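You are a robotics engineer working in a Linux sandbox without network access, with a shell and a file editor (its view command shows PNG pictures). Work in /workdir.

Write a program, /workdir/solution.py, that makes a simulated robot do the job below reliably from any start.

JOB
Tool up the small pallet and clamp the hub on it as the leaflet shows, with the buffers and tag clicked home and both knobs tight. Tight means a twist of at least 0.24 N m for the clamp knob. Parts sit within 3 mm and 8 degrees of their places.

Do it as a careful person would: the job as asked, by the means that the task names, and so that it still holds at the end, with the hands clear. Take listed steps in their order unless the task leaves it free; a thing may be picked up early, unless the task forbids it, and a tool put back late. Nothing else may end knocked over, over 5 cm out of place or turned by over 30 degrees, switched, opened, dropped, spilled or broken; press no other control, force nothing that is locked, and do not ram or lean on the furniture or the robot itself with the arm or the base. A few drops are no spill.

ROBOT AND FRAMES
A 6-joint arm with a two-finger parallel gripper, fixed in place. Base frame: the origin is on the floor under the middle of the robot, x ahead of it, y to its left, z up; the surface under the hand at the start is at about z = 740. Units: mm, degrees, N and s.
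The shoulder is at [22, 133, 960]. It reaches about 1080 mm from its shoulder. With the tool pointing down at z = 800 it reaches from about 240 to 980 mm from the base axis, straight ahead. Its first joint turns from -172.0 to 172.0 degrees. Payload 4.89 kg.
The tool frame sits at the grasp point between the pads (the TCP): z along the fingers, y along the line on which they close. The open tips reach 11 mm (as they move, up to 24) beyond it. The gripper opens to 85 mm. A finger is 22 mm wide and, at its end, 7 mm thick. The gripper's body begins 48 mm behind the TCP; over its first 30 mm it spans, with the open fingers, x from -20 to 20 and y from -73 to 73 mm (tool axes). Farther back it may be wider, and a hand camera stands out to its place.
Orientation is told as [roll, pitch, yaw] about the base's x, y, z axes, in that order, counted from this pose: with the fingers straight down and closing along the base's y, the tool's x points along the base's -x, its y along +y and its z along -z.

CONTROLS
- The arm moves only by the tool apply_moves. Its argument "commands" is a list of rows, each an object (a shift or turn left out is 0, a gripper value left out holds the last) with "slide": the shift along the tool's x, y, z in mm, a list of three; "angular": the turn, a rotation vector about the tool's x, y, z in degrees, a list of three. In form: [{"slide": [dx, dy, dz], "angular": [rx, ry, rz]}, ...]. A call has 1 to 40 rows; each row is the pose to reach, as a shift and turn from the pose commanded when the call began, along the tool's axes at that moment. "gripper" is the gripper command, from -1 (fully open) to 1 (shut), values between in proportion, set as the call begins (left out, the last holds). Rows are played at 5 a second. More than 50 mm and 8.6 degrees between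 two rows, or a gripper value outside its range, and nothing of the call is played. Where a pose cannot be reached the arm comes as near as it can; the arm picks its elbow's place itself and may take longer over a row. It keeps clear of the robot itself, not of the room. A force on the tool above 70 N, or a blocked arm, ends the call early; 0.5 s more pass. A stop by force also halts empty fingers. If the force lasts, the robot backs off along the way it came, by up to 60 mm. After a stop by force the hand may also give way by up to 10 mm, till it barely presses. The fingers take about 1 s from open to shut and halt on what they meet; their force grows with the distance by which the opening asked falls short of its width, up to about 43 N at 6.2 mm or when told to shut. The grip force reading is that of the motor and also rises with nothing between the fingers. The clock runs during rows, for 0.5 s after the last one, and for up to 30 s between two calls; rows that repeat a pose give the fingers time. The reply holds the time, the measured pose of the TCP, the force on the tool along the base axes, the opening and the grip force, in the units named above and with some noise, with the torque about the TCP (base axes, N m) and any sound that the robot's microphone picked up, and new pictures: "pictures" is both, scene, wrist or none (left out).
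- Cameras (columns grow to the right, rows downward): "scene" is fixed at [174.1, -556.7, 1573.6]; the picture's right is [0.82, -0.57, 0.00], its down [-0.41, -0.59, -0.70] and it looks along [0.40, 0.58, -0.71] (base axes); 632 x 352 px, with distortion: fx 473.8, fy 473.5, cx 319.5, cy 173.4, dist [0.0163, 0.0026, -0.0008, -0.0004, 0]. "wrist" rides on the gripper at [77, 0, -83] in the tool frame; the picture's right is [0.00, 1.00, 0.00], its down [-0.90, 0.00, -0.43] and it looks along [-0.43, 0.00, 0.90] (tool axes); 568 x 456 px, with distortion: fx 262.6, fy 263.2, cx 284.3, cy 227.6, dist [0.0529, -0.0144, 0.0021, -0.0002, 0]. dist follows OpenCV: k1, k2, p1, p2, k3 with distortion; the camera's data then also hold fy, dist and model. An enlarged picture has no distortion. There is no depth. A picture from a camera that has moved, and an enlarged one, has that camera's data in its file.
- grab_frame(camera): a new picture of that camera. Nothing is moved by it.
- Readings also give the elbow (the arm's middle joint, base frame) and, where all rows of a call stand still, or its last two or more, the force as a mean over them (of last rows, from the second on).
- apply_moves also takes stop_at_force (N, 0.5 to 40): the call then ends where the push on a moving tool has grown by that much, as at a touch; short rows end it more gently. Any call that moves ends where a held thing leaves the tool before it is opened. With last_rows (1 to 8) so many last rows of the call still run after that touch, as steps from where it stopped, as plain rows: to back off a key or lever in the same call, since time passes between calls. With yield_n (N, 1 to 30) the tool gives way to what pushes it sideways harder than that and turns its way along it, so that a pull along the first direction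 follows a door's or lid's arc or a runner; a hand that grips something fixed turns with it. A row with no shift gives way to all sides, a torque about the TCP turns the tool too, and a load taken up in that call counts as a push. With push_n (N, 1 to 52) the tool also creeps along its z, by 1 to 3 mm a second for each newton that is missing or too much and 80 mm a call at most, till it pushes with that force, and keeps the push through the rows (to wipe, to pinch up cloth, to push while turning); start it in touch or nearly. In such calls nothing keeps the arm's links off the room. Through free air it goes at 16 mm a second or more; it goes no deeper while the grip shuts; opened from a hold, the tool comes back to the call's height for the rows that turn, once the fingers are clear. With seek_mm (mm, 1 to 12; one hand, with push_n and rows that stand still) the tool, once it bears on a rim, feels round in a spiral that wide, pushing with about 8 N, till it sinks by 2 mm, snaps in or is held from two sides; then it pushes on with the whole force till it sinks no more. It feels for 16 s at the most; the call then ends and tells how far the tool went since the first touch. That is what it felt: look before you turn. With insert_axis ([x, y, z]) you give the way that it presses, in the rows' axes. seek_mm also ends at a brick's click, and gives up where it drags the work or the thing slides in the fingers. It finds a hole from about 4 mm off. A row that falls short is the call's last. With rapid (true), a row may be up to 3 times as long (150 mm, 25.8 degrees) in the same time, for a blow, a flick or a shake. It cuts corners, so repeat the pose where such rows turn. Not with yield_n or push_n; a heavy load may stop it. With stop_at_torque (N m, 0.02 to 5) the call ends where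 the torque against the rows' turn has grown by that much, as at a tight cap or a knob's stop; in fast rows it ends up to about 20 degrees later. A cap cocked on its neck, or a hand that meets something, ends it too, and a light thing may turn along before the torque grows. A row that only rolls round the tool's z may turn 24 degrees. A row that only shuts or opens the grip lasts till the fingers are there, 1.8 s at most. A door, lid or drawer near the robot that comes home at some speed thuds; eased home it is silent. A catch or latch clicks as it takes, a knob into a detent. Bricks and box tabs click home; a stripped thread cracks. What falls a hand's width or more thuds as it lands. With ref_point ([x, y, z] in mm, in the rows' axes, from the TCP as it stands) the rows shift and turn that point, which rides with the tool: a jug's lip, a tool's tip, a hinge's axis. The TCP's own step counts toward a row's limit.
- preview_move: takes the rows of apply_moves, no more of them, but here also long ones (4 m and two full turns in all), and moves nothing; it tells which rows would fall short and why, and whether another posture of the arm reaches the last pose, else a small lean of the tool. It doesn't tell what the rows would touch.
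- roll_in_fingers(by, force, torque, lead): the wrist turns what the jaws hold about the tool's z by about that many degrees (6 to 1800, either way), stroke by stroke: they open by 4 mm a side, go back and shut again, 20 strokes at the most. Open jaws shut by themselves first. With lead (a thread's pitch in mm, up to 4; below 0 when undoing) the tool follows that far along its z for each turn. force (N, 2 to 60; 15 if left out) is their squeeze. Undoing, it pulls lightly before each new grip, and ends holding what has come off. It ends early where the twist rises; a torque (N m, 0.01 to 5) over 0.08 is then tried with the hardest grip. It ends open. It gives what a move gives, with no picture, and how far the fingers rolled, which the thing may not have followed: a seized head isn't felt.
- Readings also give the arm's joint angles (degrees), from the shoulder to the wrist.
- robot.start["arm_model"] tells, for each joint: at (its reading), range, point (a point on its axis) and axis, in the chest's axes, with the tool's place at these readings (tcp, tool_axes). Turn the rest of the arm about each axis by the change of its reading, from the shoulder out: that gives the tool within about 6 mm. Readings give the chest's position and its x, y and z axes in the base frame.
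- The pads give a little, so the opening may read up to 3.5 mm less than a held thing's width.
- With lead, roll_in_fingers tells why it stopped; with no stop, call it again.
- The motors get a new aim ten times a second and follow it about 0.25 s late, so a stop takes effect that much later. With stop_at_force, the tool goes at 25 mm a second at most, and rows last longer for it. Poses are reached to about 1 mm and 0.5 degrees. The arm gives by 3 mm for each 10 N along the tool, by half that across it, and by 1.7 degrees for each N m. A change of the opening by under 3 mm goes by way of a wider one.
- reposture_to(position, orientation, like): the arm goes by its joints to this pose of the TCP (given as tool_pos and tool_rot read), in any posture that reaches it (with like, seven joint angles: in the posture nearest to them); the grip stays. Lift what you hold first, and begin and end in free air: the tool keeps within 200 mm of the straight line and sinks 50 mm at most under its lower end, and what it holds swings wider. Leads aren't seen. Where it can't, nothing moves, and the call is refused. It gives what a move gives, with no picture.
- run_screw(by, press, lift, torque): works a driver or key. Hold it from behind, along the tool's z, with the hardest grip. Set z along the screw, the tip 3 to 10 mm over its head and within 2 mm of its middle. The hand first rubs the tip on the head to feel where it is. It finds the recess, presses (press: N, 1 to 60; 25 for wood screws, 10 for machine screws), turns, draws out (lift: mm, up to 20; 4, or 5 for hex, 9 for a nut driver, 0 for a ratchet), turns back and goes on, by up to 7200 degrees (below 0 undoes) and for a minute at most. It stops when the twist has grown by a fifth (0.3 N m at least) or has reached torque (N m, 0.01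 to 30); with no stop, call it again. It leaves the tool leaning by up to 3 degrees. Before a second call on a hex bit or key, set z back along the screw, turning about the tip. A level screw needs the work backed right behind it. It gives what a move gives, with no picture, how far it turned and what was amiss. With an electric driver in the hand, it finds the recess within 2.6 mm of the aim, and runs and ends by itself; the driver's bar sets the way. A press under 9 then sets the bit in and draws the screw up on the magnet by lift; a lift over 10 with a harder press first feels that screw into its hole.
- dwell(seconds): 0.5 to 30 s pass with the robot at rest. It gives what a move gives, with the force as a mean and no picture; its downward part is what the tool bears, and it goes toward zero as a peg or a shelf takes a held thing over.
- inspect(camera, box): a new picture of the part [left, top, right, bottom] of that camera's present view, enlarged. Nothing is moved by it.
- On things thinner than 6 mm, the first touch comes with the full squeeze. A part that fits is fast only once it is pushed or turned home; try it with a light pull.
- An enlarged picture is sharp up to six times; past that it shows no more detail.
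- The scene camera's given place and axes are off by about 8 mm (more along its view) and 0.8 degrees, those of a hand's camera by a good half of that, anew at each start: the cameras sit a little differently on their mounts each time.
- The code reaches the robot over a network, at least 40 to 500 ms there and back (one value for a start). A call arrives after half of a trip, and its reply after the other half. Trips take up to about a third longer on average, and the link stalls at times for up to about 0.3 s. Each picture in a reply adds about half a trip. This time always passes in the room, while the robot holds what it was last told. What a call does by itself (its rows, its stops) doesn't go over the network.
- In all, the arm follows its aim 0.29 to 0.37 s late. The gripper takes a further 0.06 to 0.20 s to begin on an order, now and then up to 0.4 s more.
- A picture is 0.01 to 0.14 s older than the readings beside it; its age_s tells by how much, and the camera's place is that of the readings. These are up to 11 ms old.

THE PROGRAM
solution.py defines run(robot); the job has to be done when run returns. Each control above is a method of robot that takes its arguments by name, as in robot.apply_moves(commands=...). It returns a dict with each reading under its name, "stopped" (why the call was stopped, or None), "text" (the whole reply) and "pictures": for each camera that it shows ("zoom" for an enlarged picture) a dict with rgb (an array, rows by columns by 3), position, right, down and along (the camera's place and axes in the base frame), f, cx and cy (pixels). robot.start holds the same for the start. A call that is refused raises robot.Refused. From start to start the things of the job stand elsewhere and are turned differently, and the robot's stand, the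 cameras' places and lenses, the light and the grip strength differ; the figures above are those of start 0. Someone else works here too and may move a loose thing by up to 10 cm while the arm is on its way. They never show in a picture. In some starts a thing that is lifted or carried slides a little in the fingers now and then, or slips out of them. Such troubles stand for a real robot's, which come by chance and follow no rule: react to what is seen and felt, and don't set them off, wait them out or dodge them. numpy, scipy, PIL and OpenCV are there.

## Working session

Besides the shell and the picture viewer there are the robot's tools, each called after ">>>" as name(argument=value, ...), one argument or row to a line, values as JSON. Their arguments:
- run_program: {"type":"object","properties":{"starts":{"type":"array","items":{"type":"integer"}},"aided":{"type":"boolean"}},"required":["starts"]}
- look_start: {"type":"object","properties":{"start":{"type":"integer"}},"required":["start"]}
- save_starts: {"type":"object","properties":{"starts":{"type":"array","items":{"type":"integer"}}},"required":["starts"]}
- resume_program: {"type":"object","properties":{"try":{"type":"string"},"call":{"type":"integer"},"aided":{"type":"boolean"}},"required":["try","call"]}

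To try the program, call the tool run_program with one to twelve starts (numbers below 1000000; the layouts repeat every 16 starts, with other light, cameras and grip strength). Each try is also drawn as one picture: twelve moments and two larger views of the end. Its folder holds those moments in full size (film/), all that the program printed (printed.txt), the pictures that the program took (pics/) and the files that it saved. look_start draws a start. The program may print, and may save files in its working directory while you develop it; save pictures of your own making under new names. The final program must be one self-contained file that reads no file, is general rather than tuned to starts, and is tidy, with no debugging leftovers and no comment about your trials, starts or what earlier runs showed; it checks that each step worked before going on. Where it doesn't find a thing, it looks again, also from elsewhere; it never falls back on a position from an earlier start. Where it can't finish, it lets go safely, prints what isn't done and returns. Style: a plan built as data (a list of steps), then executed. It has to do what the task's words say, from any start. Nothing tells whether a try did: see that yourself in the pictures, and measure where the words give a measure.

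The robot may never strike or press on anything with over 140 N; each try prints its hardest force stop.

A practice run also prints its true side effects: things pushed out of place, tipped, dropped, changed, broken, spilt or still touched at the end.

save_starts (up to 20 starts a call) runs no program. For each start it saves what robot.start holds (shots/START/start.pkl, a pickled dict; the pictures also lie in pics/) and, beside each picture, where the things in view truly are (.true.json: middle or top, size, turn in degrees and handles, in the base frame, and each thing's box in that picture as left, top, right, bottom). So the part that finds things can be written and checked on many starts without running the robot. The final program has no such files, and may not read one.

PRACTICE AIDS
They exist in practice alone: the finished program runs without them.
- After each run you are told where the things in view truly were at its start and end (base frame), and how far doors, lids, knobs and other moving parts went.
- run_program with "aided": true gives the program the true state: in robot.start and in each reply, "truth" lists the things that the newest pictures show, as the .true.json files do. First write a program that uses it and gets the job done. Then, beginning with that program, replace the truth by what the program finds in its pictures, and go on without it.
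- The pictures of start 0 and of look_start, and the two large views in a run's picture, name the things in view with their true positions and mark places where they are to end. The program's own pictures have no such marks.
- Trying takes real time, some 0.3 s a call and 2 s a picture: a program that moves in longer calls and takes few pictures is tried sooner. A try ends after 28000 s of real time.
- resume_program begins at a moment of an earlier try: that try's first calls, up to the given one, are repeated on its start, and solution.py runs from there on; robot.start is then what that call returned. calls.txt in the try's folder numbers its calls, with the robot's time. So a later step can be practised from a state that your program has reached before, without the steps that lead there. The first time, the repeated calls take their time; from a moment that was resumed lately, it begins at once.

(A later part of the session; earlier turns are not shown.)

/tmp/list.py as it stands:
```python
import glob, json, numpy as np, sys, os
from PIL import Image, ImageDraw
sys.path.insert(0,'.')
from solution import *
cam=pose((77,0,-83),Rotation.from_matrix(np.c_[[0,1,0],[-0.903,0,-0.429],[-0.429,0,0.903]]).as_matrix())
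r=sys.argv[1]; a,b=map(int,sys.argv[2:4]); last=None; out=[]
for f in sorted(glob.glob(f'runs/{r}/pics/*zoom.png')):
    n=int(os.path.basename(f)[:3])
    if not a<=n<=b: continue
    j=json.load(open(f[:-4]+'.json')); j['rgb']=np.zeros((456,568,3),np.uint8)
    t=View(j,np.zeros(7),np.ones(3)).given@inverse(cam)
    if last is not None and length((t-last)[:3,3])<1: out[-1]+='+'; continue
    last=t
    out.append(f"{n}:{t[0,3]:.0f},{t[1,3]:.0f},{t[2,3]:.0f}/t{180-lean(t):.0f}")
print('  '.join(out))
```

```bash
cd /workdir && grep -E "Setback|grasp|set_down|pick like|twist|DONE|CRASH" runs/036_start608013/printed.txt | uniq | cut -c1-110; echo; python3 /tmp/list.py 034_start344014 280 440
```

```text
Setback: no clamp knob was in sight.
    grasp [-108.  -40.] r 1020 MAKESHIFT w26 [-0.  0. -6.]
    grasp [-108.  -40.] r 1022 MAKESHIFT w26 [-0.  0. -6.]
     match pick likeness 0.82 [782.6 728.8 757.6] lean90.0 yaw73.3
     match pick likeness 1.02 [782.6 728.8 757.3] lean90.0 yaw73.1
    grasp [-107.  -40.] r 1020 MAKESHIFT w26 [-0.  0. -6.]
  set_down [ 4.47 12.65 19.3 ] ax[  0.1 -57.3] yaw0.2
    grasp [106.  23.] r 803 
    grasp [102.  23.] r 806 
     match pick likeness 1.05 [499.3 684.5 756.9] lean90.0 yaw-163.7
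     match pick likeness 1.05 [499.1 684.8 756.6] lean90.0 yaw-163.7
    grasp [106.  23.] r 805 
  set_down [-17.66   0.73  22.51] ax[52.6 -0.1] yaw89.9
    grasp [46. -0.] r 786 
    grasp [46. -0.] r 787 
     match pick likeness 1.11 [502.1 651.9 740.8] lean0.0 yaw16.1
     match pick likeness 1.06 [502.1 652.1 740.4] lean0.0 yaw16.1
    grasp [46. -0.] r 787 
Setback: a move ended early (stopped in row 14: the held thing left the tool; the commanded pose is now the me
    grasp [89. -0.] r 752 
    grasp [89. -0.] r 751 
     match pick likeness 1.11 [713.5 371.4 740.9] lean0.0 yaw-1.1
     match pick likeness 1.06 [713.6 371.7 740.5] lean0.0 yaw-1.1
    grasp [89. -0.] r 751 
      #650 t1663.4 roll_ 0 {'by': 1800, 'force': 25, 'lead': 1.25, 'torque': 0.29} [678.0, 166.0, 834.9] [0.7,
The clamp knob at (-64, 0) took a twist of 0.42 N m.
The clamp knob at (64, 0) took a twist of 0.42 N m.
ALL DONE

282:542,437,789/t0  285:682,133,883/t1  287:611,138,835/t1+  295:590,138,874/t1  299:518,386,864/t0  302:462,355,828/t0  305:464,353,778/t0  308:714,113,879/t1  310:642,118,824/t0+  319:622,121,865/t0  322:838,411,867/t0  325:782,389,829/t0  328:783,391,778/t0  331:664,225,883/t1  334:615,176,825/t0+  344:602,161,866/t0  347:499,289,865/t0  351:444,268,830/t0  354:444,270,777/t0  357:551,59,883/t0  359:579,122,823/t0+  376:552,60,882/t0  378:580,123,823/t0+  396:453,236,803/t0  403:512,247,863/t0  406:451,236,826/t0  409:452,235,778/t0  413:551,59,881/t0  415:579,124,823/t0+  425:589,141,866/t0  428:837,-58,876/t1  431:778,-50,838/t0  435:777,-51,787/t0  438:715,270,883/t1  440:664,216,832/t0
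```

```bash
cd /workdir && ls && wc -l src/*.py && cat build.sh && grep -n "MAKESHIFT_LEANS" -r src && sed -n 1,80p src/50_fitter.py
```

```text
brief.sh
build.sh
dev
log.sh
pics
resume.sh
runs
seg.sh
shots
solution.py
src
start0
  107 src/00_head.py
  202 src/10_shapes.py
  407 src/20_vision.py
  152 src/30_arm.py
  359 src/40_bench.py
  553 src/50_fitter.py
   41 src/90_plan.py
 1821 total
#!/bin/bash
cd /workdir; cat src/*.py > solution.py
if [ "$1" != final ]; then cat dev/hooks.py $@ >> solution.py; fi
python3 -c "import solution"
src/50_fitter.py:58:MAKESHIFT_LEANS = [(0, 0)] + [(side * tilt, side * roll) for tilt, roll in (
src/50_fitter.py:169:        for tilt, roll in MAKESHIFT_LEANS:
# ---------------------------------------------------------------- handling

TILTS = (-62, 28)  # how far the tool can tilt close to the table
SPARE = 12.0       # how much wider than a part the fingers open
PITCH = 1.25       # of the studs
LIKELY = 0.5       # the likeness at which a part may be there
SURE = 0.68        # the likeness at which it is taken to be there
TIGHT = 0.29       # the twist in N m that a knob has to take, with a margin for the sensor's noise


@dataclass(frozen=True)
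class Step:
    action: str          # "set", "click", "screw" or "tighten"
    part: Part
    at: tuple            # on the pallet
    level: float         # of the part's foot over the pallet's top, when it is home
    travel: float        # from the first touch to home
    yaw: float = 0.0

    @property
    def place(self):
        return pose((*self.at, DECK + self.level), turn(z=self.yaw))

    def askew(self, seen):
        """How far the part seen on the pallet is turned from its place; only the hub has play."""
        return wrap(facing(seen) - self.yaw, HUB.period) if self.part is HUB else 0.0

    def is_home(self, seen):
        return (seen - self.place)[2, 3] < 2.5 and abs(self.askew(seen)) < 2.5


@dataclass(frozen=True)
class Grip:
    tool: np.ndarray
    tilt: float
    width: float
    makeshift: bool = False  # good only for getting the part out into the open

    @property
    def opening(self):
        return min(self.width + (0.5 if self.makeshift else 1) * SPARE, 85)

    @property
    def tips(self):
        return carry(self.tool, finger_reach(self.width) * UP)

    @property
    def way_in(self):
        """Poses that the tool takes as it goes in, and as it lifts."""
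        return [self.tool, self.tool @ pose((0, 0, -20)), self.tool @ pose((0, 0, -55)),
                shifted(self.tool, 15 * UP)]

    def repeats(self, other):
        return (length(self.tips - other.tips) < (5 if self.makeshift else 12)
                and abs(self.tool[:3, 1] @ other.tool[:3, 1]) > 0.93)


MAKESHIFT_LEANS = [(0, 0)] + [(side * tilt, side * roll) for tilt, roll in (
    (20, 0), (40, 0), (0, 18), (0, 28), (55, 0), (0, 38)) for side in (-1, 1)]


def grip_width(part, in_tool):
    if part is STRAP:
        return np.ptp(carry(in_tool, part.shape.hull)[:, 1])
    return part.width


class Fitter:
    """Picks parts up and fits them to the pallet."""

    def __init__(self, bench):
        self.bench, self.arm = bench, bench.arm
        self.misses = 0      # how often the part has not gone in since it was gripped
        self.failed = []     # the grips that have failed in the present step
        self.last_held_at = self.arm.tool[:3, 3]
        self.placed = False  # whether the present step's part may be in its place already
        self.fast = False    # whether it has been found to be clicked home, or tight

    # -- finding and picking
```

```bash
cd /workdir && sed -n 80,553p src/50_fitter.py
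```

```text
    def waist_grip(self, sighting, yaw, tilt):
        """The grip on the part's waist, with the fingertips clear of its floor."""
        part, frame = sighting.part, sighting.frame
        rotation = tool_rotation(yaw, tilt)
        width = grip_width(part, pose(rot=rotation.T) @ frame)
        waist = carry(frame, part.waist * UP)
        floor = carry(frame, part.shape.hull)[:, 2].min()
        tips = waist + (5 if is_upright(frame) and not tilt else 7) * rotation[:, 2]
        tips[2] = max(tips[2], floor + 1.8 + 11 * abs(rotation[2, 0]))
        return Grip(pose(tips - finger_reach(width) * rotation[:, 2], rotation), tilt, width)

    def makeshift_grips(self, sighting, tilt, roll):
        """Grips with only a corner or the tips of the fingers, or end to end, best first."""
        part, frame = sighting.part, sighting.frame
        skin = carry(frame, part.shape.skin)
        lowest = skin[:, 2].min() + 2 + 0.2 * abs(tilt)
        heights = np.arange(lowest, skin[:, 2].max() - 3, 3)
        yaws = facing(frame) + np.arange(0, 360, (part.flats or 15) if is_level(frame) else 90)
        for aside, height, yaw in product((0, -4, 4, -8, 8), heights, yaws):
            centred = pose((*sighting.middle[:2], height), tool_rotation(yaw, tilt, roll))
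            tips = centred @ pose((aside, 0, 0))
            x, y, z = carry(inverse(tips), skin).T
            depth = -np.maximum(np.abs(x) - 11, z)
            between, well_between = y[depth > 0], y[depth > 2.5]
            if len(well_between) and 5 < np.ptp(between) < min(np.ptp(well_between) + 0.7, 78):
                middle, width = (between.min() + between.max()) / 2, np.ptp(between)
                tool = tips @ pose((0, middle, -finger_reach(width)))
                grip = Grip(tool, tilt, width, makeshift=True)
                if grip.tips[2] - (grip.opening / 2 + 7) * abs(tool[2, 1]) > lowest - 1:
                    yield grip

    def placings(self, step, in_tool):
        """The tool poses, in the pallet's frame, that put a part so held into its place."""
        return [step.place @ pose(rot=turn(z=yaw)) @ inverse(in_tool)
                for yaw in np.arange(0, 360, step.part.period or 10)]

    def merit(self, tool, balls, obstacles):
        """How good a pose is: clear of things, with the wrist near the middle of its range."""
        gap = self.bench.clearance(tool, balls, obstacles, 12.0)
        if gap < 0.5:
            return -np.inf
        return min(gap, 6) + 0.3 * gap - 0.008 * abs(self.arm.posture(tool)[0])

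    def next_rest(self, part, in_tool):
        """The most upright way to set down a part so held: its lean, and the tool's tilt."""
        if abs(in_tool[1, 2]) > 0.5:
            return 90.0, 0.0
        in_hand = heading([-in_tool[2, 2], in_tool[0, 2]])
        for rest in sorted([0.0] + [lean(lie) for lie in part.shape.lies]):
            for tilt in (wrap(rest - in_hand), wrap(-rest - in_hand)):
                if TILTS[0] - 6 <= tilt <= TILTS[1] + 6:
                    return rest, tilt
        return 180.0, 0.0

    def rate_grip(self, step, sighting, grip, obstacles):
        """How good a grip is; best is one with which the part can go straight to its place."""
        part, frame = sighting.part, sighting.frame
        in_tool, balls = inverse(grip.tool) @ frame, hand_balls(grip.opening)
        if any(map(grip.repeats, self.failed)) or np.isinf(self.merit(grip.tool, balls, obstacles)):
            return -np.inf
        merit = min(self.merit(tool, balls, obstacles) for tool in grip.way_in)
        direct = is_upright(frame) and not grip.tilt and grip.width < part.width + 5
        if direct and part.period > 45:
            onward = max(self.merit(self.bench.pallet @ placing, balls, obstacles)
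                         for placing in self.placings(step, in_tool))
            direct = np.isfinite(onward)
            merit += 0.3 * (onward - 9) if direct else 0
        rest, down = self.next_rest(part, in_tool)
        strain = sum(max(tilt / limit for limit in TILTS) ** 2 for tilt in (grip.tilt, down))
        return (merit - 3 * (not direct) - 0.2 * rest - 0.02 * (grip.width - part.width)
                - 2.5 * strain)

    def choose_grip(self, step, sighting):
        """The best grip from straight above, or else a tilted one, or else a makeshift."""
        part, frame = sighting.part, sighting.frame
        obstacles = self.bench.obstacles(without=sighting)
        yaws = facing(frame) + np.arange(0, 360, (part.flats or 10) if is_level(frame) else 180)
        choices = []
        for tilts in ([0], range(TILTS[0], 46, 5)):
            grips = [self.waist_grip(sighting, yaw, tilt) for yaw, tilt in product(yaws, tilts)]
            choices += [(self.rate_grip(step, sighting, grip, obstacles), grip) for grip in grips]
            merit, grip = best(choices)
            if merit > 3:
                break
        return grip if np.isfinite(merit) else self.choose_makeshift(sighting, obstacles)

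    def choose_makeshift(self, sighting, obstacles):
        """The clearest grip on a part that is hemmed in, even if it may graze something."""
        for tilt, roll in MAKESHIFT_LEANS:
            choices = [(min(self.bench.clearance(tool, hand_balls(grip.opening), obstacles, 3.0)
                            for tool in grip.way_in), grip)
                       for grip in self.makeshift_grips(sighting, tilt, roll)
                       if not any(map(grip.repeats, self.failed))]
            if choices and best(choices)[0] > -2:
                return best(choices)[1]
        self.failed.clear()
        raise Setback(f"the {sighting.part.name} cannot be reached")

    def locate(self, step):
        """Looks at a loose part from above; searches ever wider if it is not there."""
        bench, part = self.bench, step.part
        sighting = max((seen for seen in bench.loose if seen.part is part), default=None,
                       key=lambda seen: seen.score + 0.3 * (bench.off_pallet(seen.middle) < 20))
        if sighting is None:
            bench.survey(fallen=part)
            if bench.lacks(part):
                self.placed, bench.dismissed = True, []
            raise Setback(f"no {part.name} was in sight")
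        try:
            rotations = [self.choose_grip(step, sighting).tool[:3, :3]]
        except Setback:
            rotations = []
        offsets = [(60, 0, 110), (35, 0, 130), (0, 0, 140), (0, 0, 200)]
        self.arm.grip(85)
        if bench.visit(bench.viewpoints(sighting.middle, offsets, rotations)):
            above = bench.look(sighting.middle, 35 + part.shape.size).behind(bench.fixtures()[1:])
            frame = match_turned([above], part, sighting.frame, (-8, -4, 0, 4, 8), 9, 0.75)[1]
            if likeness([above], part, frame)[0] > LIKELY:
                sighting.frame = frame
                return sighting, above
        self.dismiss(sighting)

    def dismiss(self, sighting):
        """Gives up a sighting that a close look does not bear out, and looks round for the part."""
        self.bench.loose.remove(sighting)
        self.bench.dismissed.append(sighting)
        self.bench.search_round(sighting.middle, sighting.part)
        raise Setback(f"the {sighting.part.name} was not where it had been seen")

    def pick(self, step):
        """Takes a loose part in the hand, and lifts it a little."""
        bench, arm, part = self.bench, self.arm, step.part
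        sighting, above = self.locate(step)
        self.hover(self.choose_grip(step, sighting))
        close = bench.look(sighting.middle, part.shape.size + 8).behind(bench.fixtures()[1:])
        score, sighting.frame = recognise([above, close], part, sighting.middle, part.rests,
                                          bench.floors(sighting.middle))
        scores = score, likeness([close], part, sighting.frame)[0]
        if min(scores) < LIKELY or max(scores) < SURE or bench.is_fitted(sighting):
            self.dismiss(sighting)
        grip = self.choose_grip(step, sighting)
        self.close_on(sighting, grip)
        if is_upright(sighting.frame) and not grip.makeshift:
            bench.centre_camera()
        bench.loose.remove(sighting)
        stopped = arm.follow([shifted(arm.aim, 15 * UP)], pace=5, stop_at_force=15)
        if stopped and self.still_holding():
            self.let_go(arm.opening + SPARE)
            self.placed = True
            raise Setback(f"the {part.name} does not come off")

    def hover(self, grip):
        """Opens the fingers for the grip and stands off from it, unless that is so already."""
        off = inverse(self.arm.aim) @ grip.tool @ pose((0, 0, -50))
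        if abs(self.arm.opening - grip.opening) > 1.5:
            self.arm.grip(grip.opening)
        if length(off[:3, 3]) > 5 or length(rotvec(off)) > 6:
            self.bench.travel(self.arm.aim @ off)

    def close_on(self, sighting, grip):
        """Goes in along the fingers, shuts them on the part, and notes how it lies in them."""
        arm, part, frame = self.arm, sighting.part, sighting.frame
        self.hover(grip)
        self.failed.append(grip)
        if arm.follow([grip.tool @ pose((0, 0, -40)), grip.tool], pace=5, stop_at_force=8):
            self.let_go(grip.opening)
            raise Setback(f"the fingers met something on the way to the {part.name}")
        arm.grip(0)
        if arm.opening < 4 or abs(arm.opening - grip.width) > 3.5 and not grip.makeshift:
            self.let_go(grip.opening)
            raise Setback(f"the fingers did not close on the {part.name}")
        self.failed.pop()
        self.last_held_at, self.misses = arm.tool[:3, 3], 2 * grip.makeshift
        held = self.bench.held = Sighting(part, inverse(arm.tool) @ frame, sighting.score)
        if not grip.makeshift:
            flats = part.flats if is_level(frame) else 180
            askew = wrap(facing(frame) - heading(arm.tool[:3, 1]) + 90, flats) if flats else 0
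            held.frame[:3, :3] = arm.tool[:3, :3].T @ turn(z=-askew) @ frame[:3, :3]
            held.frame[1, 3] -= carry(held.frame, part.waist * UP)[1]
            held.frame = self.look_in_hand(0)

    def look_in_hand(self, slide):
        """The held part's pose in the tool frame, if it has slid down by that much at the most."""
        held, model = self.bench.held, alone(self.bench.held.part)
        view = self.bench.look(carry(self.arm.tool, held.middle), held.part.shape.size + 6)
        frame = view.tool @ held.frame
        drop = max(np.arange(-slide / 4, slide + 0.1, 0.5), key=lambda drop: match(
            [view], model, shifted(frame, -drop * UP), 0, 0.5, 200)[0] - 0.012 * abs(drop))
        yaws = range(-15, 16) if slide and held.part is HUB else [0]
        frame = match_turned([view], held.part, shifted(frame, -drop * UP), yaws, 1.5, 0.5)[1]
        axes = pose(carry(frame, held.part.waist * UP), view.tool[:3, :3])
        slack = (1.5, 0.3, 0.8, 0.2, 3, 0.5) if slide else (1.5, 0.3, 0.3, 0.2, 0.7, 0.5)
        return inverse(view.tool) @ fit([view], model, frame, slack, axes=axes)[1]

    def check_hold(self):
        """Makes sure that the part is still in the hand, and follows it if it has slid."""
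        held = self.bench.held
        if not self.still_holding():
            raise Setback(f"the {held.part.name} slipped out of the fingers")
        self.last_held_at = self.arm.tool[:3, 3]
        seen = self.look_in_hand(12)
        view_line = unit(held.middle - self.bench.camera_in_tool[:3, 3])
        slide = carry(seen, held.part.shape.hull) - carry(held.frame, held.part.shape.hull)
        if length(np.cross(slide, view_line)).mean() > 0.4:
            held.frame = seen

    def still_holding(self):
        return self.arm.opening > 3

    def let_go(self, width):
        """Opens the fingers and draws them back along themselves."""
        self.arm.grip(width)
        self.bench.held = None
        self.arm.follow([self.arm.aim @ pose((0, 0, -45))], pace=8)

    # -- setting down

    def set_down(self):
        """Puts the held part on a free spot of the table, as upright as the hold allows."""
        bench, arm, held = self.bench, self.arm, self.bench.held
        obstacles = bench.obstacles()
        spots = grid(bench.on_table(bench.centre), 500, 20.0).reshape(-1, 3)
        spots = spots[bench.is_bare(spots) & (np.abs(arm.radius(spots) - 620) < 190)]
        room = np.minimum(obstacles.query(spots + 10 * UP, distance_upper_bound=90)[0], 90)
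        spots = spots[np.argsort(0.03 * length(spots - arm.tool[:3, 3]) - room)[:60:2]]
        balls = hand_balls(min(arm.opening + SPARE, 85))
        rest, tilt = self.next_rest(held.part, held.frame)
        spins = (-140, -110, -70, -40, 40, 70, 110, 140) if rest else range(0, 360, 20)

        def standing(spot, spin):
            rotation = tool_rotation(arm.bearing(spot) + spin, tilt)
            hull = carry(held.frame, held.part.shape.hull) @ rotation.T
            return pose(spot - [*(rotation @ held.middle)[:2], hull[:, 2].min()], rotation)

        merit, spot, spin = best(
            (min(self.merit(shifted(standing(spot, spin), rise * UP), balls, obstacles)
                 for rise in (0, 40)) - 0.1 * rank, spot, spin)
            for rank, spot in enumerate(spots) for spin in spins)
        if np.isinf(merit):
            raise Setback(f"there is no room to set the {held.part.name} down")
        bench.travel(shifted(standing(spot, spin), 25 * UP))
        self.check_hold()
        tool = standing(spot, spin)
        arm.follow([shifted(tool, 20 * UP), shifted(tool, 4 * UP)], pace=5, stop_at_force=4)
        self.touch_down(12, pace=0.5)

    def touch_down(self, depth, pace):
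        """Lowers the held part until it bears, and lets it go."""
        arm, held = self.arm, self.bench.held
        arm.follow([shifted(arm.aim, -depth * UP)], pace=pace, stop_at_force=2.5)
        self.bench.loose.append(Sighting(held.part, arm.tool @ held.frame, 3.0))
        self.let_go(arm.opening + SPARE)

    # -- fitting

    def fit_to_insert(self, step):
        """Whether the part is so held that it can go into its place without a new grip."""
        bench, held = self.bench, self.bench.held
        balls, obstacles = hand_balls(self.arm.opening + 8), bench.obstacles()
        return (self.misses < 2 and lean(held.frame) > (177 if step.action == "screw" else 168)
                and abs(self.arm.opening - held.part.width) < 3.5
                and any(np.isfinite(self.merit(bench.pallet @ placing, balls, obstacles))
                        for placing in self.placings(step, held.frame)))

    def bring_over(self, step):
        """Holds the part over its place; gives the part's pose for when it is home."""
        bench, arm = self.bench, self.arm
        balls, obstacles = hand_balls(arm.opening + 8), bench.obstacles()
        placing = max(self.placings(step, bench.held.frame),
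                      key=lambda tool: self.merit(bench.pallet @ tool, balls, obstacles)
                      - 0.01 * length((tool @ bench.camera_in_tool)[:2, 3]))
        seated = placing @ bench.held.frame
        target = (bench.pallet @ seated)[:3, 3] + step.travel * UP
        rotation = (bench.pallet @ placing)[:3, :3]
        if not bench.visit(bench.viewpoints(target, [(70, 0, 125), (60, 0, 160)], [rotation])):
            raise Setback("the pallet cannot be reached")
        above = bench.look(target, 110)
        bench.track_pallet([above])
        bench.travel(shifted(bench.pallet @ placing, (step.travel + 30) * UP))
        close = bench.look(target, 60 + step.part.shape.size)
        bench.track_pallet([above, close])
        self.check_hold()
        return bench.pallet @ seated

    def lower(self, home, force, pace=1.2):
        """Goes down toward home until it bears with this force; gives the height that is left."""
        self.arm.follow([shifted(home, -(2 + 0.3 * force) * UP)], pace=pace, stop_at_force=force)
        return self.arm.tool[2, 3] - home[2, 3]

    def insert(self, step):
        """Brings the held part down to just over its place, and seats it."""
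        arm = self.arm
        seated = self.bring_over(step)
        home = seated @ inverse(self.bench.held.frame)
        self.placed = True
        self.misses += 1
        if arm.follow([shifted(home, (step.travel + rise) * UP) for rise in (23, 5)],
                      pace=5, stop_at_force=6):
            arm.follow([shifted(arm.aim, 25 * UP)], pace=5)
            raise Setback(f"the {step.part.name} did not get down to its place")
        self.seat(step, seated)

    def seat(self, step, seated):
        """Lowers the held part home, feeling its way past any rim that it meets."""
        arm, held = self.arm, self.bench.held
        home = pose(seated[:3, 3] - arm.tool[:3, :3] @ held.frame[:3, 3], arm.aim[:3, :3])
        arm.sounds.clear()
        lowest, failures = np.inf, 0
        while True:
            left = self.lower(home, 5)
            if step.action == "click" and not arm.sounds and left < step.travel - 3:
                left = self.lower(home, 18)
            if not self.still_holding() or left > step.travel + 5:
                break
            if left < (step.travel - 1.2 if step.action == "screw" else 2.5):
                self.fast = step.action == "click" and ("snap" in arm.sounds or self.resists_pull())
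                if self.fast or step.action != "click":
                    return self.finish(step)
            lowest, failures = (left, 0) if left < lowest - 2 else (lowest, failures + 1)
            if failures > 4:
                break
            self.rub(1.2 + 0.4 * failures)
            home[:2, 3] = arm.tool[:2, 3]
        arm.follow([shifted(arm.aim, (step.travel + 25) * UP)], pace=5, stop_at_force=15)
        raise Setback(f"the {step.part.name} did not go into its place")

    def rub(self, radius):
        """Sinks by 2 mm in a spiral that widens to this radius, rocking a little as it goes."""
        aim, path = self.arm.aim, []
        for share in np.linspace(0, 1, 40):
            aside = radius * (0.25 + 0.75 * share) * compass(1, 1200 * share)[0]
            rock = pose(rot=turn(z=0.7 * radius * np.sin(4 * np.pi * share)))
            path.append(shifted(aim @ rock, aside - 2 * share * UP))
        self.arm.follow(path + [shifted(aim, -2 * UP)], pace=0.6 * radius, stop_at_force=12)

    def resists_pull(self):
        stopped = self.arm.follow([shifted(self.arm.aim, 5 * UP)], pace=0.8, stop_at_force=3)
        return bool(stopped) and self.still_holding()

    def finish(self, step):
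        """Runs a knob down until it is snug; lets go."""
        self.bench.held = None
        for _ in range(5 if step.action == "screw" else 0):
            if self.roll(1800, torque=TIGHT):
                break
        self.let_go(step.part.width + 8)

    def roll(self, angle, **limits):
        stopped = self.arm.call("roll_in_fingers", by=angle, force=25,
                                lead=float(np.copysign(PITCH, angle)), **limits)
        self.arm.forget_aim()
        return stopped

    def grip_in_place(self, step, seen, rolls=(0,)):
        """Takes hold of the part where it is seen on the pallet, with room for these rolls."""
        part, bench = step.part, self.bench
        sighting = Sighting(part, bench.pallet @ seen, 1.0)
        balls, obstacles = hand_balls(part.width + SPARE), bench.obstacles()
        self.close_on(sighting, max(
            (self.waist_grip(sighting, facing(sighting.frame) + yaw, 0)
             for yaw in range(0, 360, 180 if part is STRAP else 30)),
            key=lambda grip: min(self.merit(grip.tool @ pose(rot=turn(z=roll)), balls, obstacles)
                                 for roll in rolls)))

    def reseat(self, step, seen):
        """Takes a part that is in its place, but not home, the rest of the way."""
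        self.grip_in_place(step, seen)
        if step.part is KNOB:
            self.roll(-360)
            self.arm.grip(0)
        if step.askew(seen):
            self.arm.follow([self.arm.aim @ pose(rot=turn(z=step.askew(seen)))], stop_at_force=12)
        self.seat(step, self.bench.pallet @ step.place)

    def tighten(self, step, seen):
        """Turns a seated knob until it is well tight or the fingers slip; tells if it is tight."""
        arm = self.arm
        self.grip_in_place(step, seen, range(0, 91, 15))
        twists, taken, shut = [0.0] * 3, 0.0, arm.opening
        while len(twists) < 60 and taken < (TIGHT if arm.opening > shut + 0.9 else 1.4 * TIGHT):
            arm.call("apply_moves", commands=[{"angular": [0, 0, 1.5]}])
            twists.append(arm.reply["moment"][2])
            taken = max(taken, np.mean(twists[-3:]), twists[-1] - 0.08)
        arm.forget_aim()
        self.let_go(KNOB.width + SPARE)
        print(f"The {KNOB.name} at {step.at} took a twist of {taken:.2f} N m.")
        return taken >= TIGHT

    def examine(self, step):
        """The pose on the pallet in which the part is seen at or over its place, or None."""
        bench, part = self.bench, step.part
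        middle = carry(bench.pallet @ step.place, part.shape.middle)
        if not bench.visit(bench.viewpoints(middle, [(-20, 0, 105), (-30, 0, 150)],
                                            [self.arm.aim[:3, :3]])):
            raise Setback("the pallet cannot be reached")
        self.arm.grip(85)
        view = bench.look(middle, 80 + part.shape.size / 2)
        bench.track_pallet([view.behind([(part.shape, bench.pallet @ step.place)])])
        view = view.behind(bench.fixtures())
        yaws = {KNOB: range(0, 30, 3), HUB: np.arange(-9, 10, 1.5)}.get(part, [0])
        heights = []
        for rise in range(int(step.travel) + 2):
            raised = shifted(step.place, rise * UP)
            score, frame = match_turned([view], part, bench.pallet @ raised, yaws, 0.5, 0.5)
            heights.append((score - 0.015 * rise, raised, frame))
        _, raised, frame = best(heights)
        if likeness([view], part, frame, (0.7, 0.7, 0.5, 0, 0, 1))[0] < SURE:
            return None
        return pose(raised[:3, 3], bench.pallet[:3, :3].T @ frame[:3, :3])

    # -- the steps

    def search_for_dropped(self, part):
        """Looks for a part along the way since it was last known to be in the hand."""
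        start, end = self.last_held_at, self.arm.tool[:3, 3]
        count = 1 + int(length(end - start) / 200)
        for point in np.linspace(start, end, 2 * count + 1)[-2::-2]:
            self.bench.search_round(point, part)
            if not self.bench.lacks(part, SURE):
                break

    def begin(self, step):
        """Sets out on a step; one that tightens finds its part in place already."""
        bench = self.bench
        self.placed, self.fast, self.failed = step.action == "tighten", False, []
        if self.placed:
            bench.assembly = [(shape, place) for shape, place in bench.assembly
                              if length((place - step.place)[:3, 3]) > 1]

    def attempt(self, step):
        """Takes the step on from wherever it stands; tells whether it is done."""
        bench = self.bench
        if bench.held and not self.still_holding():
            bench.held = None
            if not self.placed:
                self.search_for_dropped(step.part)
        if bench.held or not self.placed:
            self.placed = False
            if not bench.held:
                self.pick(step)
            if not self.fit_to_insert(step):
                self.set_down()
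                return False
            self.insert(step)
        seen = self.examine(step)
        if seen is None:
            self.placed = step.action == "tighten"
            self.search_for_dropped(step.part)
            raise Setback(f"the {step.part.name} does not sit in its place")
        if not step.is_home(seen) or step.action == "click" and not self.fast:
            self.reseat(step, seen)
            return False
        if step.action == "tighten" and not self.fast:
            self.fast = self.tighten(step, seen)
            return False
        bench.assembly.append((step.part.shape, pose(step.place[:3, 3], seen[:3, :3])))
        if step.part in bench.wanted:
            bench.wanted.remove(step.part)
        return True

    def withdraw(self):
        """Puts down what is still in the hand, and lifts the hand clear of everything."""
        bench, arm = self.bench, self.arm
        if bench.held and self.still_holding():
            try:
                self.set_down()
            except Setback:
                self.touch_down(arm.tool[2, 3] - bench.table, pace=3)
        bench.held = None
        bench.travel(bench.waypoint(arm.aim, bench.table + 260, 560))
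        return True
```

```bash
cd /workdir && cat src/90_plan.py && cat src/00_head.py && cat src/30_arm.py
```

```text
# ---------------------------------------------------------------- the plan

PLAN = (
    [Step("click", BUFFER, hole, -9, 9) for hole in CORNER_HOLES]
    + [Step("click", TAG, TAG_HOLE, -8, 8),
       Step("set", INDEX_PIN, INDEX_HOLE, -9, 9),
       Step("set", CENTRE_PIN, CENTRE_HOLE, -9, 9)]
    + [Step("set", REST_PAD, hole, -9, 9) for hole in PAD_HOLES]
    + [Step("set", HEEL_POST, hole, -9, 9) for hole in POST_HOLES]
    + [Step("set", HUB, CENTRE_HOLE, 16, 21)]
    + [Step("set", STRAP, (71 * side, 0), 28, 21, yaw=90 - 90 * side) for side in (-1, 1)]
    + [Step("screw", KNOB, stud, 40, 9) for stud in STUDS]
    + [Step("tighten", KNOB, stud, 40, 9) for stud in STUDS])


def persist(action, tries):
    """Repeats the action until it tells of success; tells whether it did."""
    for _ in range(tries):
        try:
            if action():
                return True
        except Setback as setback:
            print(f"Setback: {setback}.")
    return False


def run(robot):
    bench = Bench(robot, [step.part for step in PLAN if step.action != "tighten"])
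    fitter = Fitter(bench)
    to_do = list(PLAN)
    if persist(lambda: bench.survey() or bench.loose, 3):
        for step in PLAN:
            fitter.begin(step)
            if not persist(lambda: fitter.attempt(step), 24):
                break
            to_do.remove(step)
    persist(fitter.withdraw, 3)
    for step in to_do:
        print(f"Not done: {step.action} the {step.part.name} at {step.at} on the pallet.")
    if not to_do:
        print("The pallet is tooled up, and the hub is clamped.")
"""Tools up the small pallet and clamps the hub on it, in the order of the leaflet.

Things are found by fitting their edges to pictures of the wrist camera, which is first
calibrated on the pallet. Lengths are in mm, angles in degrees, poses are 4 x 4 matrices.
"""
import copy
from dataclasses import dataclass
from functools import cached_property
from itertools import islice, product

import cv2
import numpy as np
from scipy.optimize import least_squares
from scipy.spatial import ConvexHull, cKDTree
from scipy.spatial.transform import Rotation

UP = np.array([0.0, 0.0, 1.0])
TABLE_Z = 740.0


class Setback(Exception):
    """A step did not work this time, and may be tried again."""


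# ---------------------------------------------------------------- poses

def pose(at=(0, 0, 0), rot=None):
    result = np.eye(4)
    result[:3, 3] = at
    if rot is not None:
        result[:3, :3] = rot
    return result


def turn(x=0.0, y=0.0, z=0.0):
    return Rotation.from_rotvec([x, y, z], degrees=True).as_matrix()


def rotvec(rot):
    return Rotation.from_matrix(rot[:3, :3]).as_rotvec(degrees=True)


def inverse(frame):
    return pose(-frame[:3, :3].T @ frame[:3, 3], frame[:3, :3].T)


def carry(frame, points):
    return np.asarray(points, float) @ frame[:3, :3].T + frame[:3, 3]


def shifted(frame, by):
    return pose(frame[:3, 3] + by, frame[:3, :3])


def heading(vector):
    return np.degrees(np.arctan2(vector[1], vector[0]))


def lean(frame):
    """The angle between a frame's z and the vertical."""
    return np.degrees(np.arccos(np.clip(frame[2, 2], -1, 1)))


def is_upright(frame):
    return lean(frame) < 5


def is_level(frame):
    """Whether a frame is upright or upside down."""
    return abs(frame[2, 2]) > 0.99


def facing(frame):
    """The heading of a level frame's x, or else of its z."""
    return heading(frame[:3, 0 if is_level(frame) else 2])


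def best(entries):
    """The entry that begins with the highest score."""
    return max(entries, key=lambda entry: entry[0])


def wrap(angle, period=360.0):
    return (angle + period / 2) % period - period / 2


def length(vectors):
    return np.linalg.norm(vectors, axis=-1)


def unit(vectors):
    return vectors / np.maximum(length(vectors), 1e-9)[..., None]


def compass(count, start=0.0):
    """Level unit vectors, evenly spread."""
    angles = np.radians(start + np.arange(count) * 360 / count)
    return np.c_[np.cos(angles), np.sin(angles), np.zeros(count)]


def grid(centre, reach, step):
    """A level square of points, as rows (y) by columns (x) by 3."""
    ticks = np.arange(-round(reach / step), round(reach / step) + 1) * step
    x, y = np.meshgrid(ticks, ticks)
    return np.stack([x, y, 0 * x], -1) + np.asarray(centre, float)


# ---------------------------------------------------------------- the arm

POINTING_DOWN = np.diag([-1.0, 1.0, -1.0])


def tool_rotation(yaw, tilt=0.0, roll=0.0):
    """A positive tilt lowers the camera, a negative one raises it."""
    return turn(z=yaw) @ turn(y=-tilt) @ turn(x=roll) @ POINTING_DOWN


class Arm:
    """Moves the robot, and keeps track of the pose that it was last told."""

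    def __init__(self, robot):
        self.robot = robot
        self.reply = robot.start
        self.sounds = []
        self.forget_aim()
        model = robot.start["arm_model"]
        points, axes = np.array(model["point"]), np.array(model["axis"])
        self.shoulder = points[0] + robot.start["chest position"]
        self.offset = (points[6] - points[0]) @ axes[1]
        self.upper_arm = length(np.cross(points[3] - points[1], axes[1]))
        self.forearm = length(np.cross(points[4] - points[3], axes[1]))
        self.wrist = abs((points[6] - points[5]) @ axes[5])
        self.hand = (model["tcp"] - points[5]) @ axes[6]
        self.roll_limit = min(np.abs(model["range"][6])) - 3

    @property
    def tool(self):
        roll, pitch, yaw = self.reply["tool_rot"]
        return pose(self.reply["tool_pos"], tool_rotation(yaw, -pitch, roll))

    @property
    def opening(self):
        return self.reply["opening"]

    def bearing(self, point):
        return heading(point - self.shoulder)

    def radius(self, point):
        return length((point - self.shoulder)[..., :2])

    def around(self, radius, bearing, z):
        return np.r_[self.shoulder[:2] + radius * compass(1, bearing)[0, :2], z]

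    def posture(self, tool):
        """The last joint's angle and balls that cover the links, or None out of reach."""
        along = tool[:3, 2]
        head = tool[:3, 3] - self.hand * along
        if self.radius(head) < 290:
            return None
        swing = self.bearing(head) - np.degrees(np.arcsin(self.offset / self.radius(head)))
        ahead, side = compass(4, swing)[:2]
        outward = unit(np.cross(along, side))
        wrist = head - self.wrist * outward - self.offset * side
        span = length(wrist - self.shoulder)
        roll = heading([-outward @ tool[:3, 0], outward @ tool[:3, 1]])
        if (not 200 < span < self.upper_arm + self.forearm - 4 or abs(along @ side) > 0.93
                or abs(roll) > self.roll_limit or (wrist - self.shoulder) @ ahead < 130):
            return None
        line = unit(wrist - self.shoulder)
        foot = (self.upper_arm ** 2 - self.forearm ** 2 + span ** 2) / (2 * span)
        elbow = (self.shoulder + foot * line
                 + np.sqrt(self.upper_arm ** 2 - foot ** 2) * np.cross(line, side))
        centres = np.vstack([np.linspace(wrist, elbow, 10),
                             np.linspace(wrist - 25 * side, wrist + self.offset * side, 6),
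                             np.linspace(head - (self.wrist + 25) * outward, head, 5),
                             np.linspace(head - 25 * along, head + 100 * along, 5)])
        return roll, np.c_[centres, np.full(len(centres), 47.0)]

    def sweep(self, start, end):
        """Poses from start to end, round the base, that keep the wrist off its stops."""
        def coordinates(tool):
            roll, pitch, yaw = Rotation.from_matrix(
                tool[:3, :3] @ POINTING_DOWN).as_euler("xyz", degrees=True)
            at, posture = tool[:3, 3], self.posture(tool)
            joint = posture[0] if posture else self.reply["joint angles"][-1]
            spin = wrap(yaw - self.bearing(at) + joint) - joint
            return np.array([self.radius(at), self.bearing(at), at[2], spin, -pitch, roll])

        first, last = coordinates(start), coordinates(end)
        count = 2 + int(np.max(np.abs(last - first) / [15, 1.5, 15, 8, 5, 5]))
        return [pose(self.around(radius, bearing, z), tool_rotation(bearing + spin, tilt, roll))
                for radius, bearing, z, spin, tilt, roll in np.linspace(first, last, count)[1:]]

    def follow(self, path, pace=36.0, **options):
        """Goes through the poses at up to pace mm a row; tells why it stopped, if it did."""
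        path = [self.aim] + list(path)
        legs = [inverse(a) @ b for a, b in zip(path, path[1:])]
        ends = np.cumsum([0] + [max(length(leg[:3, 3]) / pace, length(rotvec(leg)) / 7.5, 1e-6)
                                for leg in legs])
        easing = [gap / pace for gap in (0.0, 2.5, 11.0, 28.0)
                  if gap / pace < min(1, ends[-1] / 2)]
        cruise = np.linspace(easing[-1], ends[-1] - easing[-1],
                             2 + int(ends[-1] - 2 * easing[-1]))[1:-1]
        rows = []
        for moment in np.r_[easing[1:], cruise, ends[-1] - easing[::-1]]:
            leg = min(np.searchsorted(ends, moment), len(legs)) - 1
            share = (moment - ends[leg]) / (ends[leg + 1] - ends[leg])
            rows.append(path[leg] @ pose(share * legs[leg][:3, 3],
                                         turn(*share * rotvec(legs[leg]))))
        while rows:
            steps = [inverse(self.aim) @ row for row in rows[:40]]
            count = next((i for i, step in enumerate(steps) if length(rotvec(step)) > 150), 40)
            commands = [{"slide": step[:3, 3].tolist(), "angular": rotvec(step).tolist()}
                        for step in steps[:count]]
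            self.call("apply_moves", commands=commands, **options)
            if self.reply["stopped"]:
                self.forget_aim()
                return self.reply["stopped"]
            spread = np.eye(6)
            spread[:3, 3:] = np.radians(np.cross((rows[:count][-1] - self.aim)[:3, 3], np.eye(3)))
            self.doubt = spread @ self.doubt @ spread.T + np.diag(np.repeat([0.04, 0.01], 3) ** 2)
            self.aim, rows = rows[:count][-1], rows[count:]
        return self.correct_aim(turned=length(rotvec(inverse(path[0]) @ path[-1])) > 1)

    def forget_aim(self):
        self.aim, self.doubt = self.tool, np.diag(np.repeat([1.0, 0.4], 3) ** 2)

    def correct_aim(self, turned):
        """Filters the scatter of single moves out of what is known of the commanded pose."""
        miss = np.r_[(self.tool - self.aim)[:3, 3], rotvec(self.tool @ inverse(self.aim))]
        if length(miss[:3]) > 4 + 3 * np.sqrt(np.trace(self.doubt[:3, :3])) or length(miss[3:]) > 2:
            self.forget_aim()
            return "the pose was not reached"
        scatter = np.diag(np.repeat([0.4, 0.25 if turned else 2.0], 3) ** 2)
        gain = self.doubt @ np.linalg.inv(self.doubt + scatter)
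        change = gain @ miss
        self.aim = pose(self.aim[:3, 3] + change[:3], turn(*change[3:]) @ self.aim[:3, :3])
        self.doubt = self.doubt - gain @ self.doubt
        return None

    def go(self, path, pace=36.0, **options):
        stopped = self.follow(path, pace, **options)
        if stopped:
            raise Setback(f"a move ended early ({stopped})")

    def grip(self, width):
        command = float(np.clip(1 - width / 42.5, -1, 1))
        self.call("apply_moves", commands=[{}], gripper=command)

    def call(self, control, **arguments):
        try:
            self.reply = getattr(self.robot, control)(**arguments)
        except self.robot.Refused as refusal:
            raise Setback(f"the robot refused a move ({refusal})") from refusal
        if self.reply.get("heard"):
            self.sounds.append(str(self.reply["heard"]))
        return self.reply["stopped"]
```

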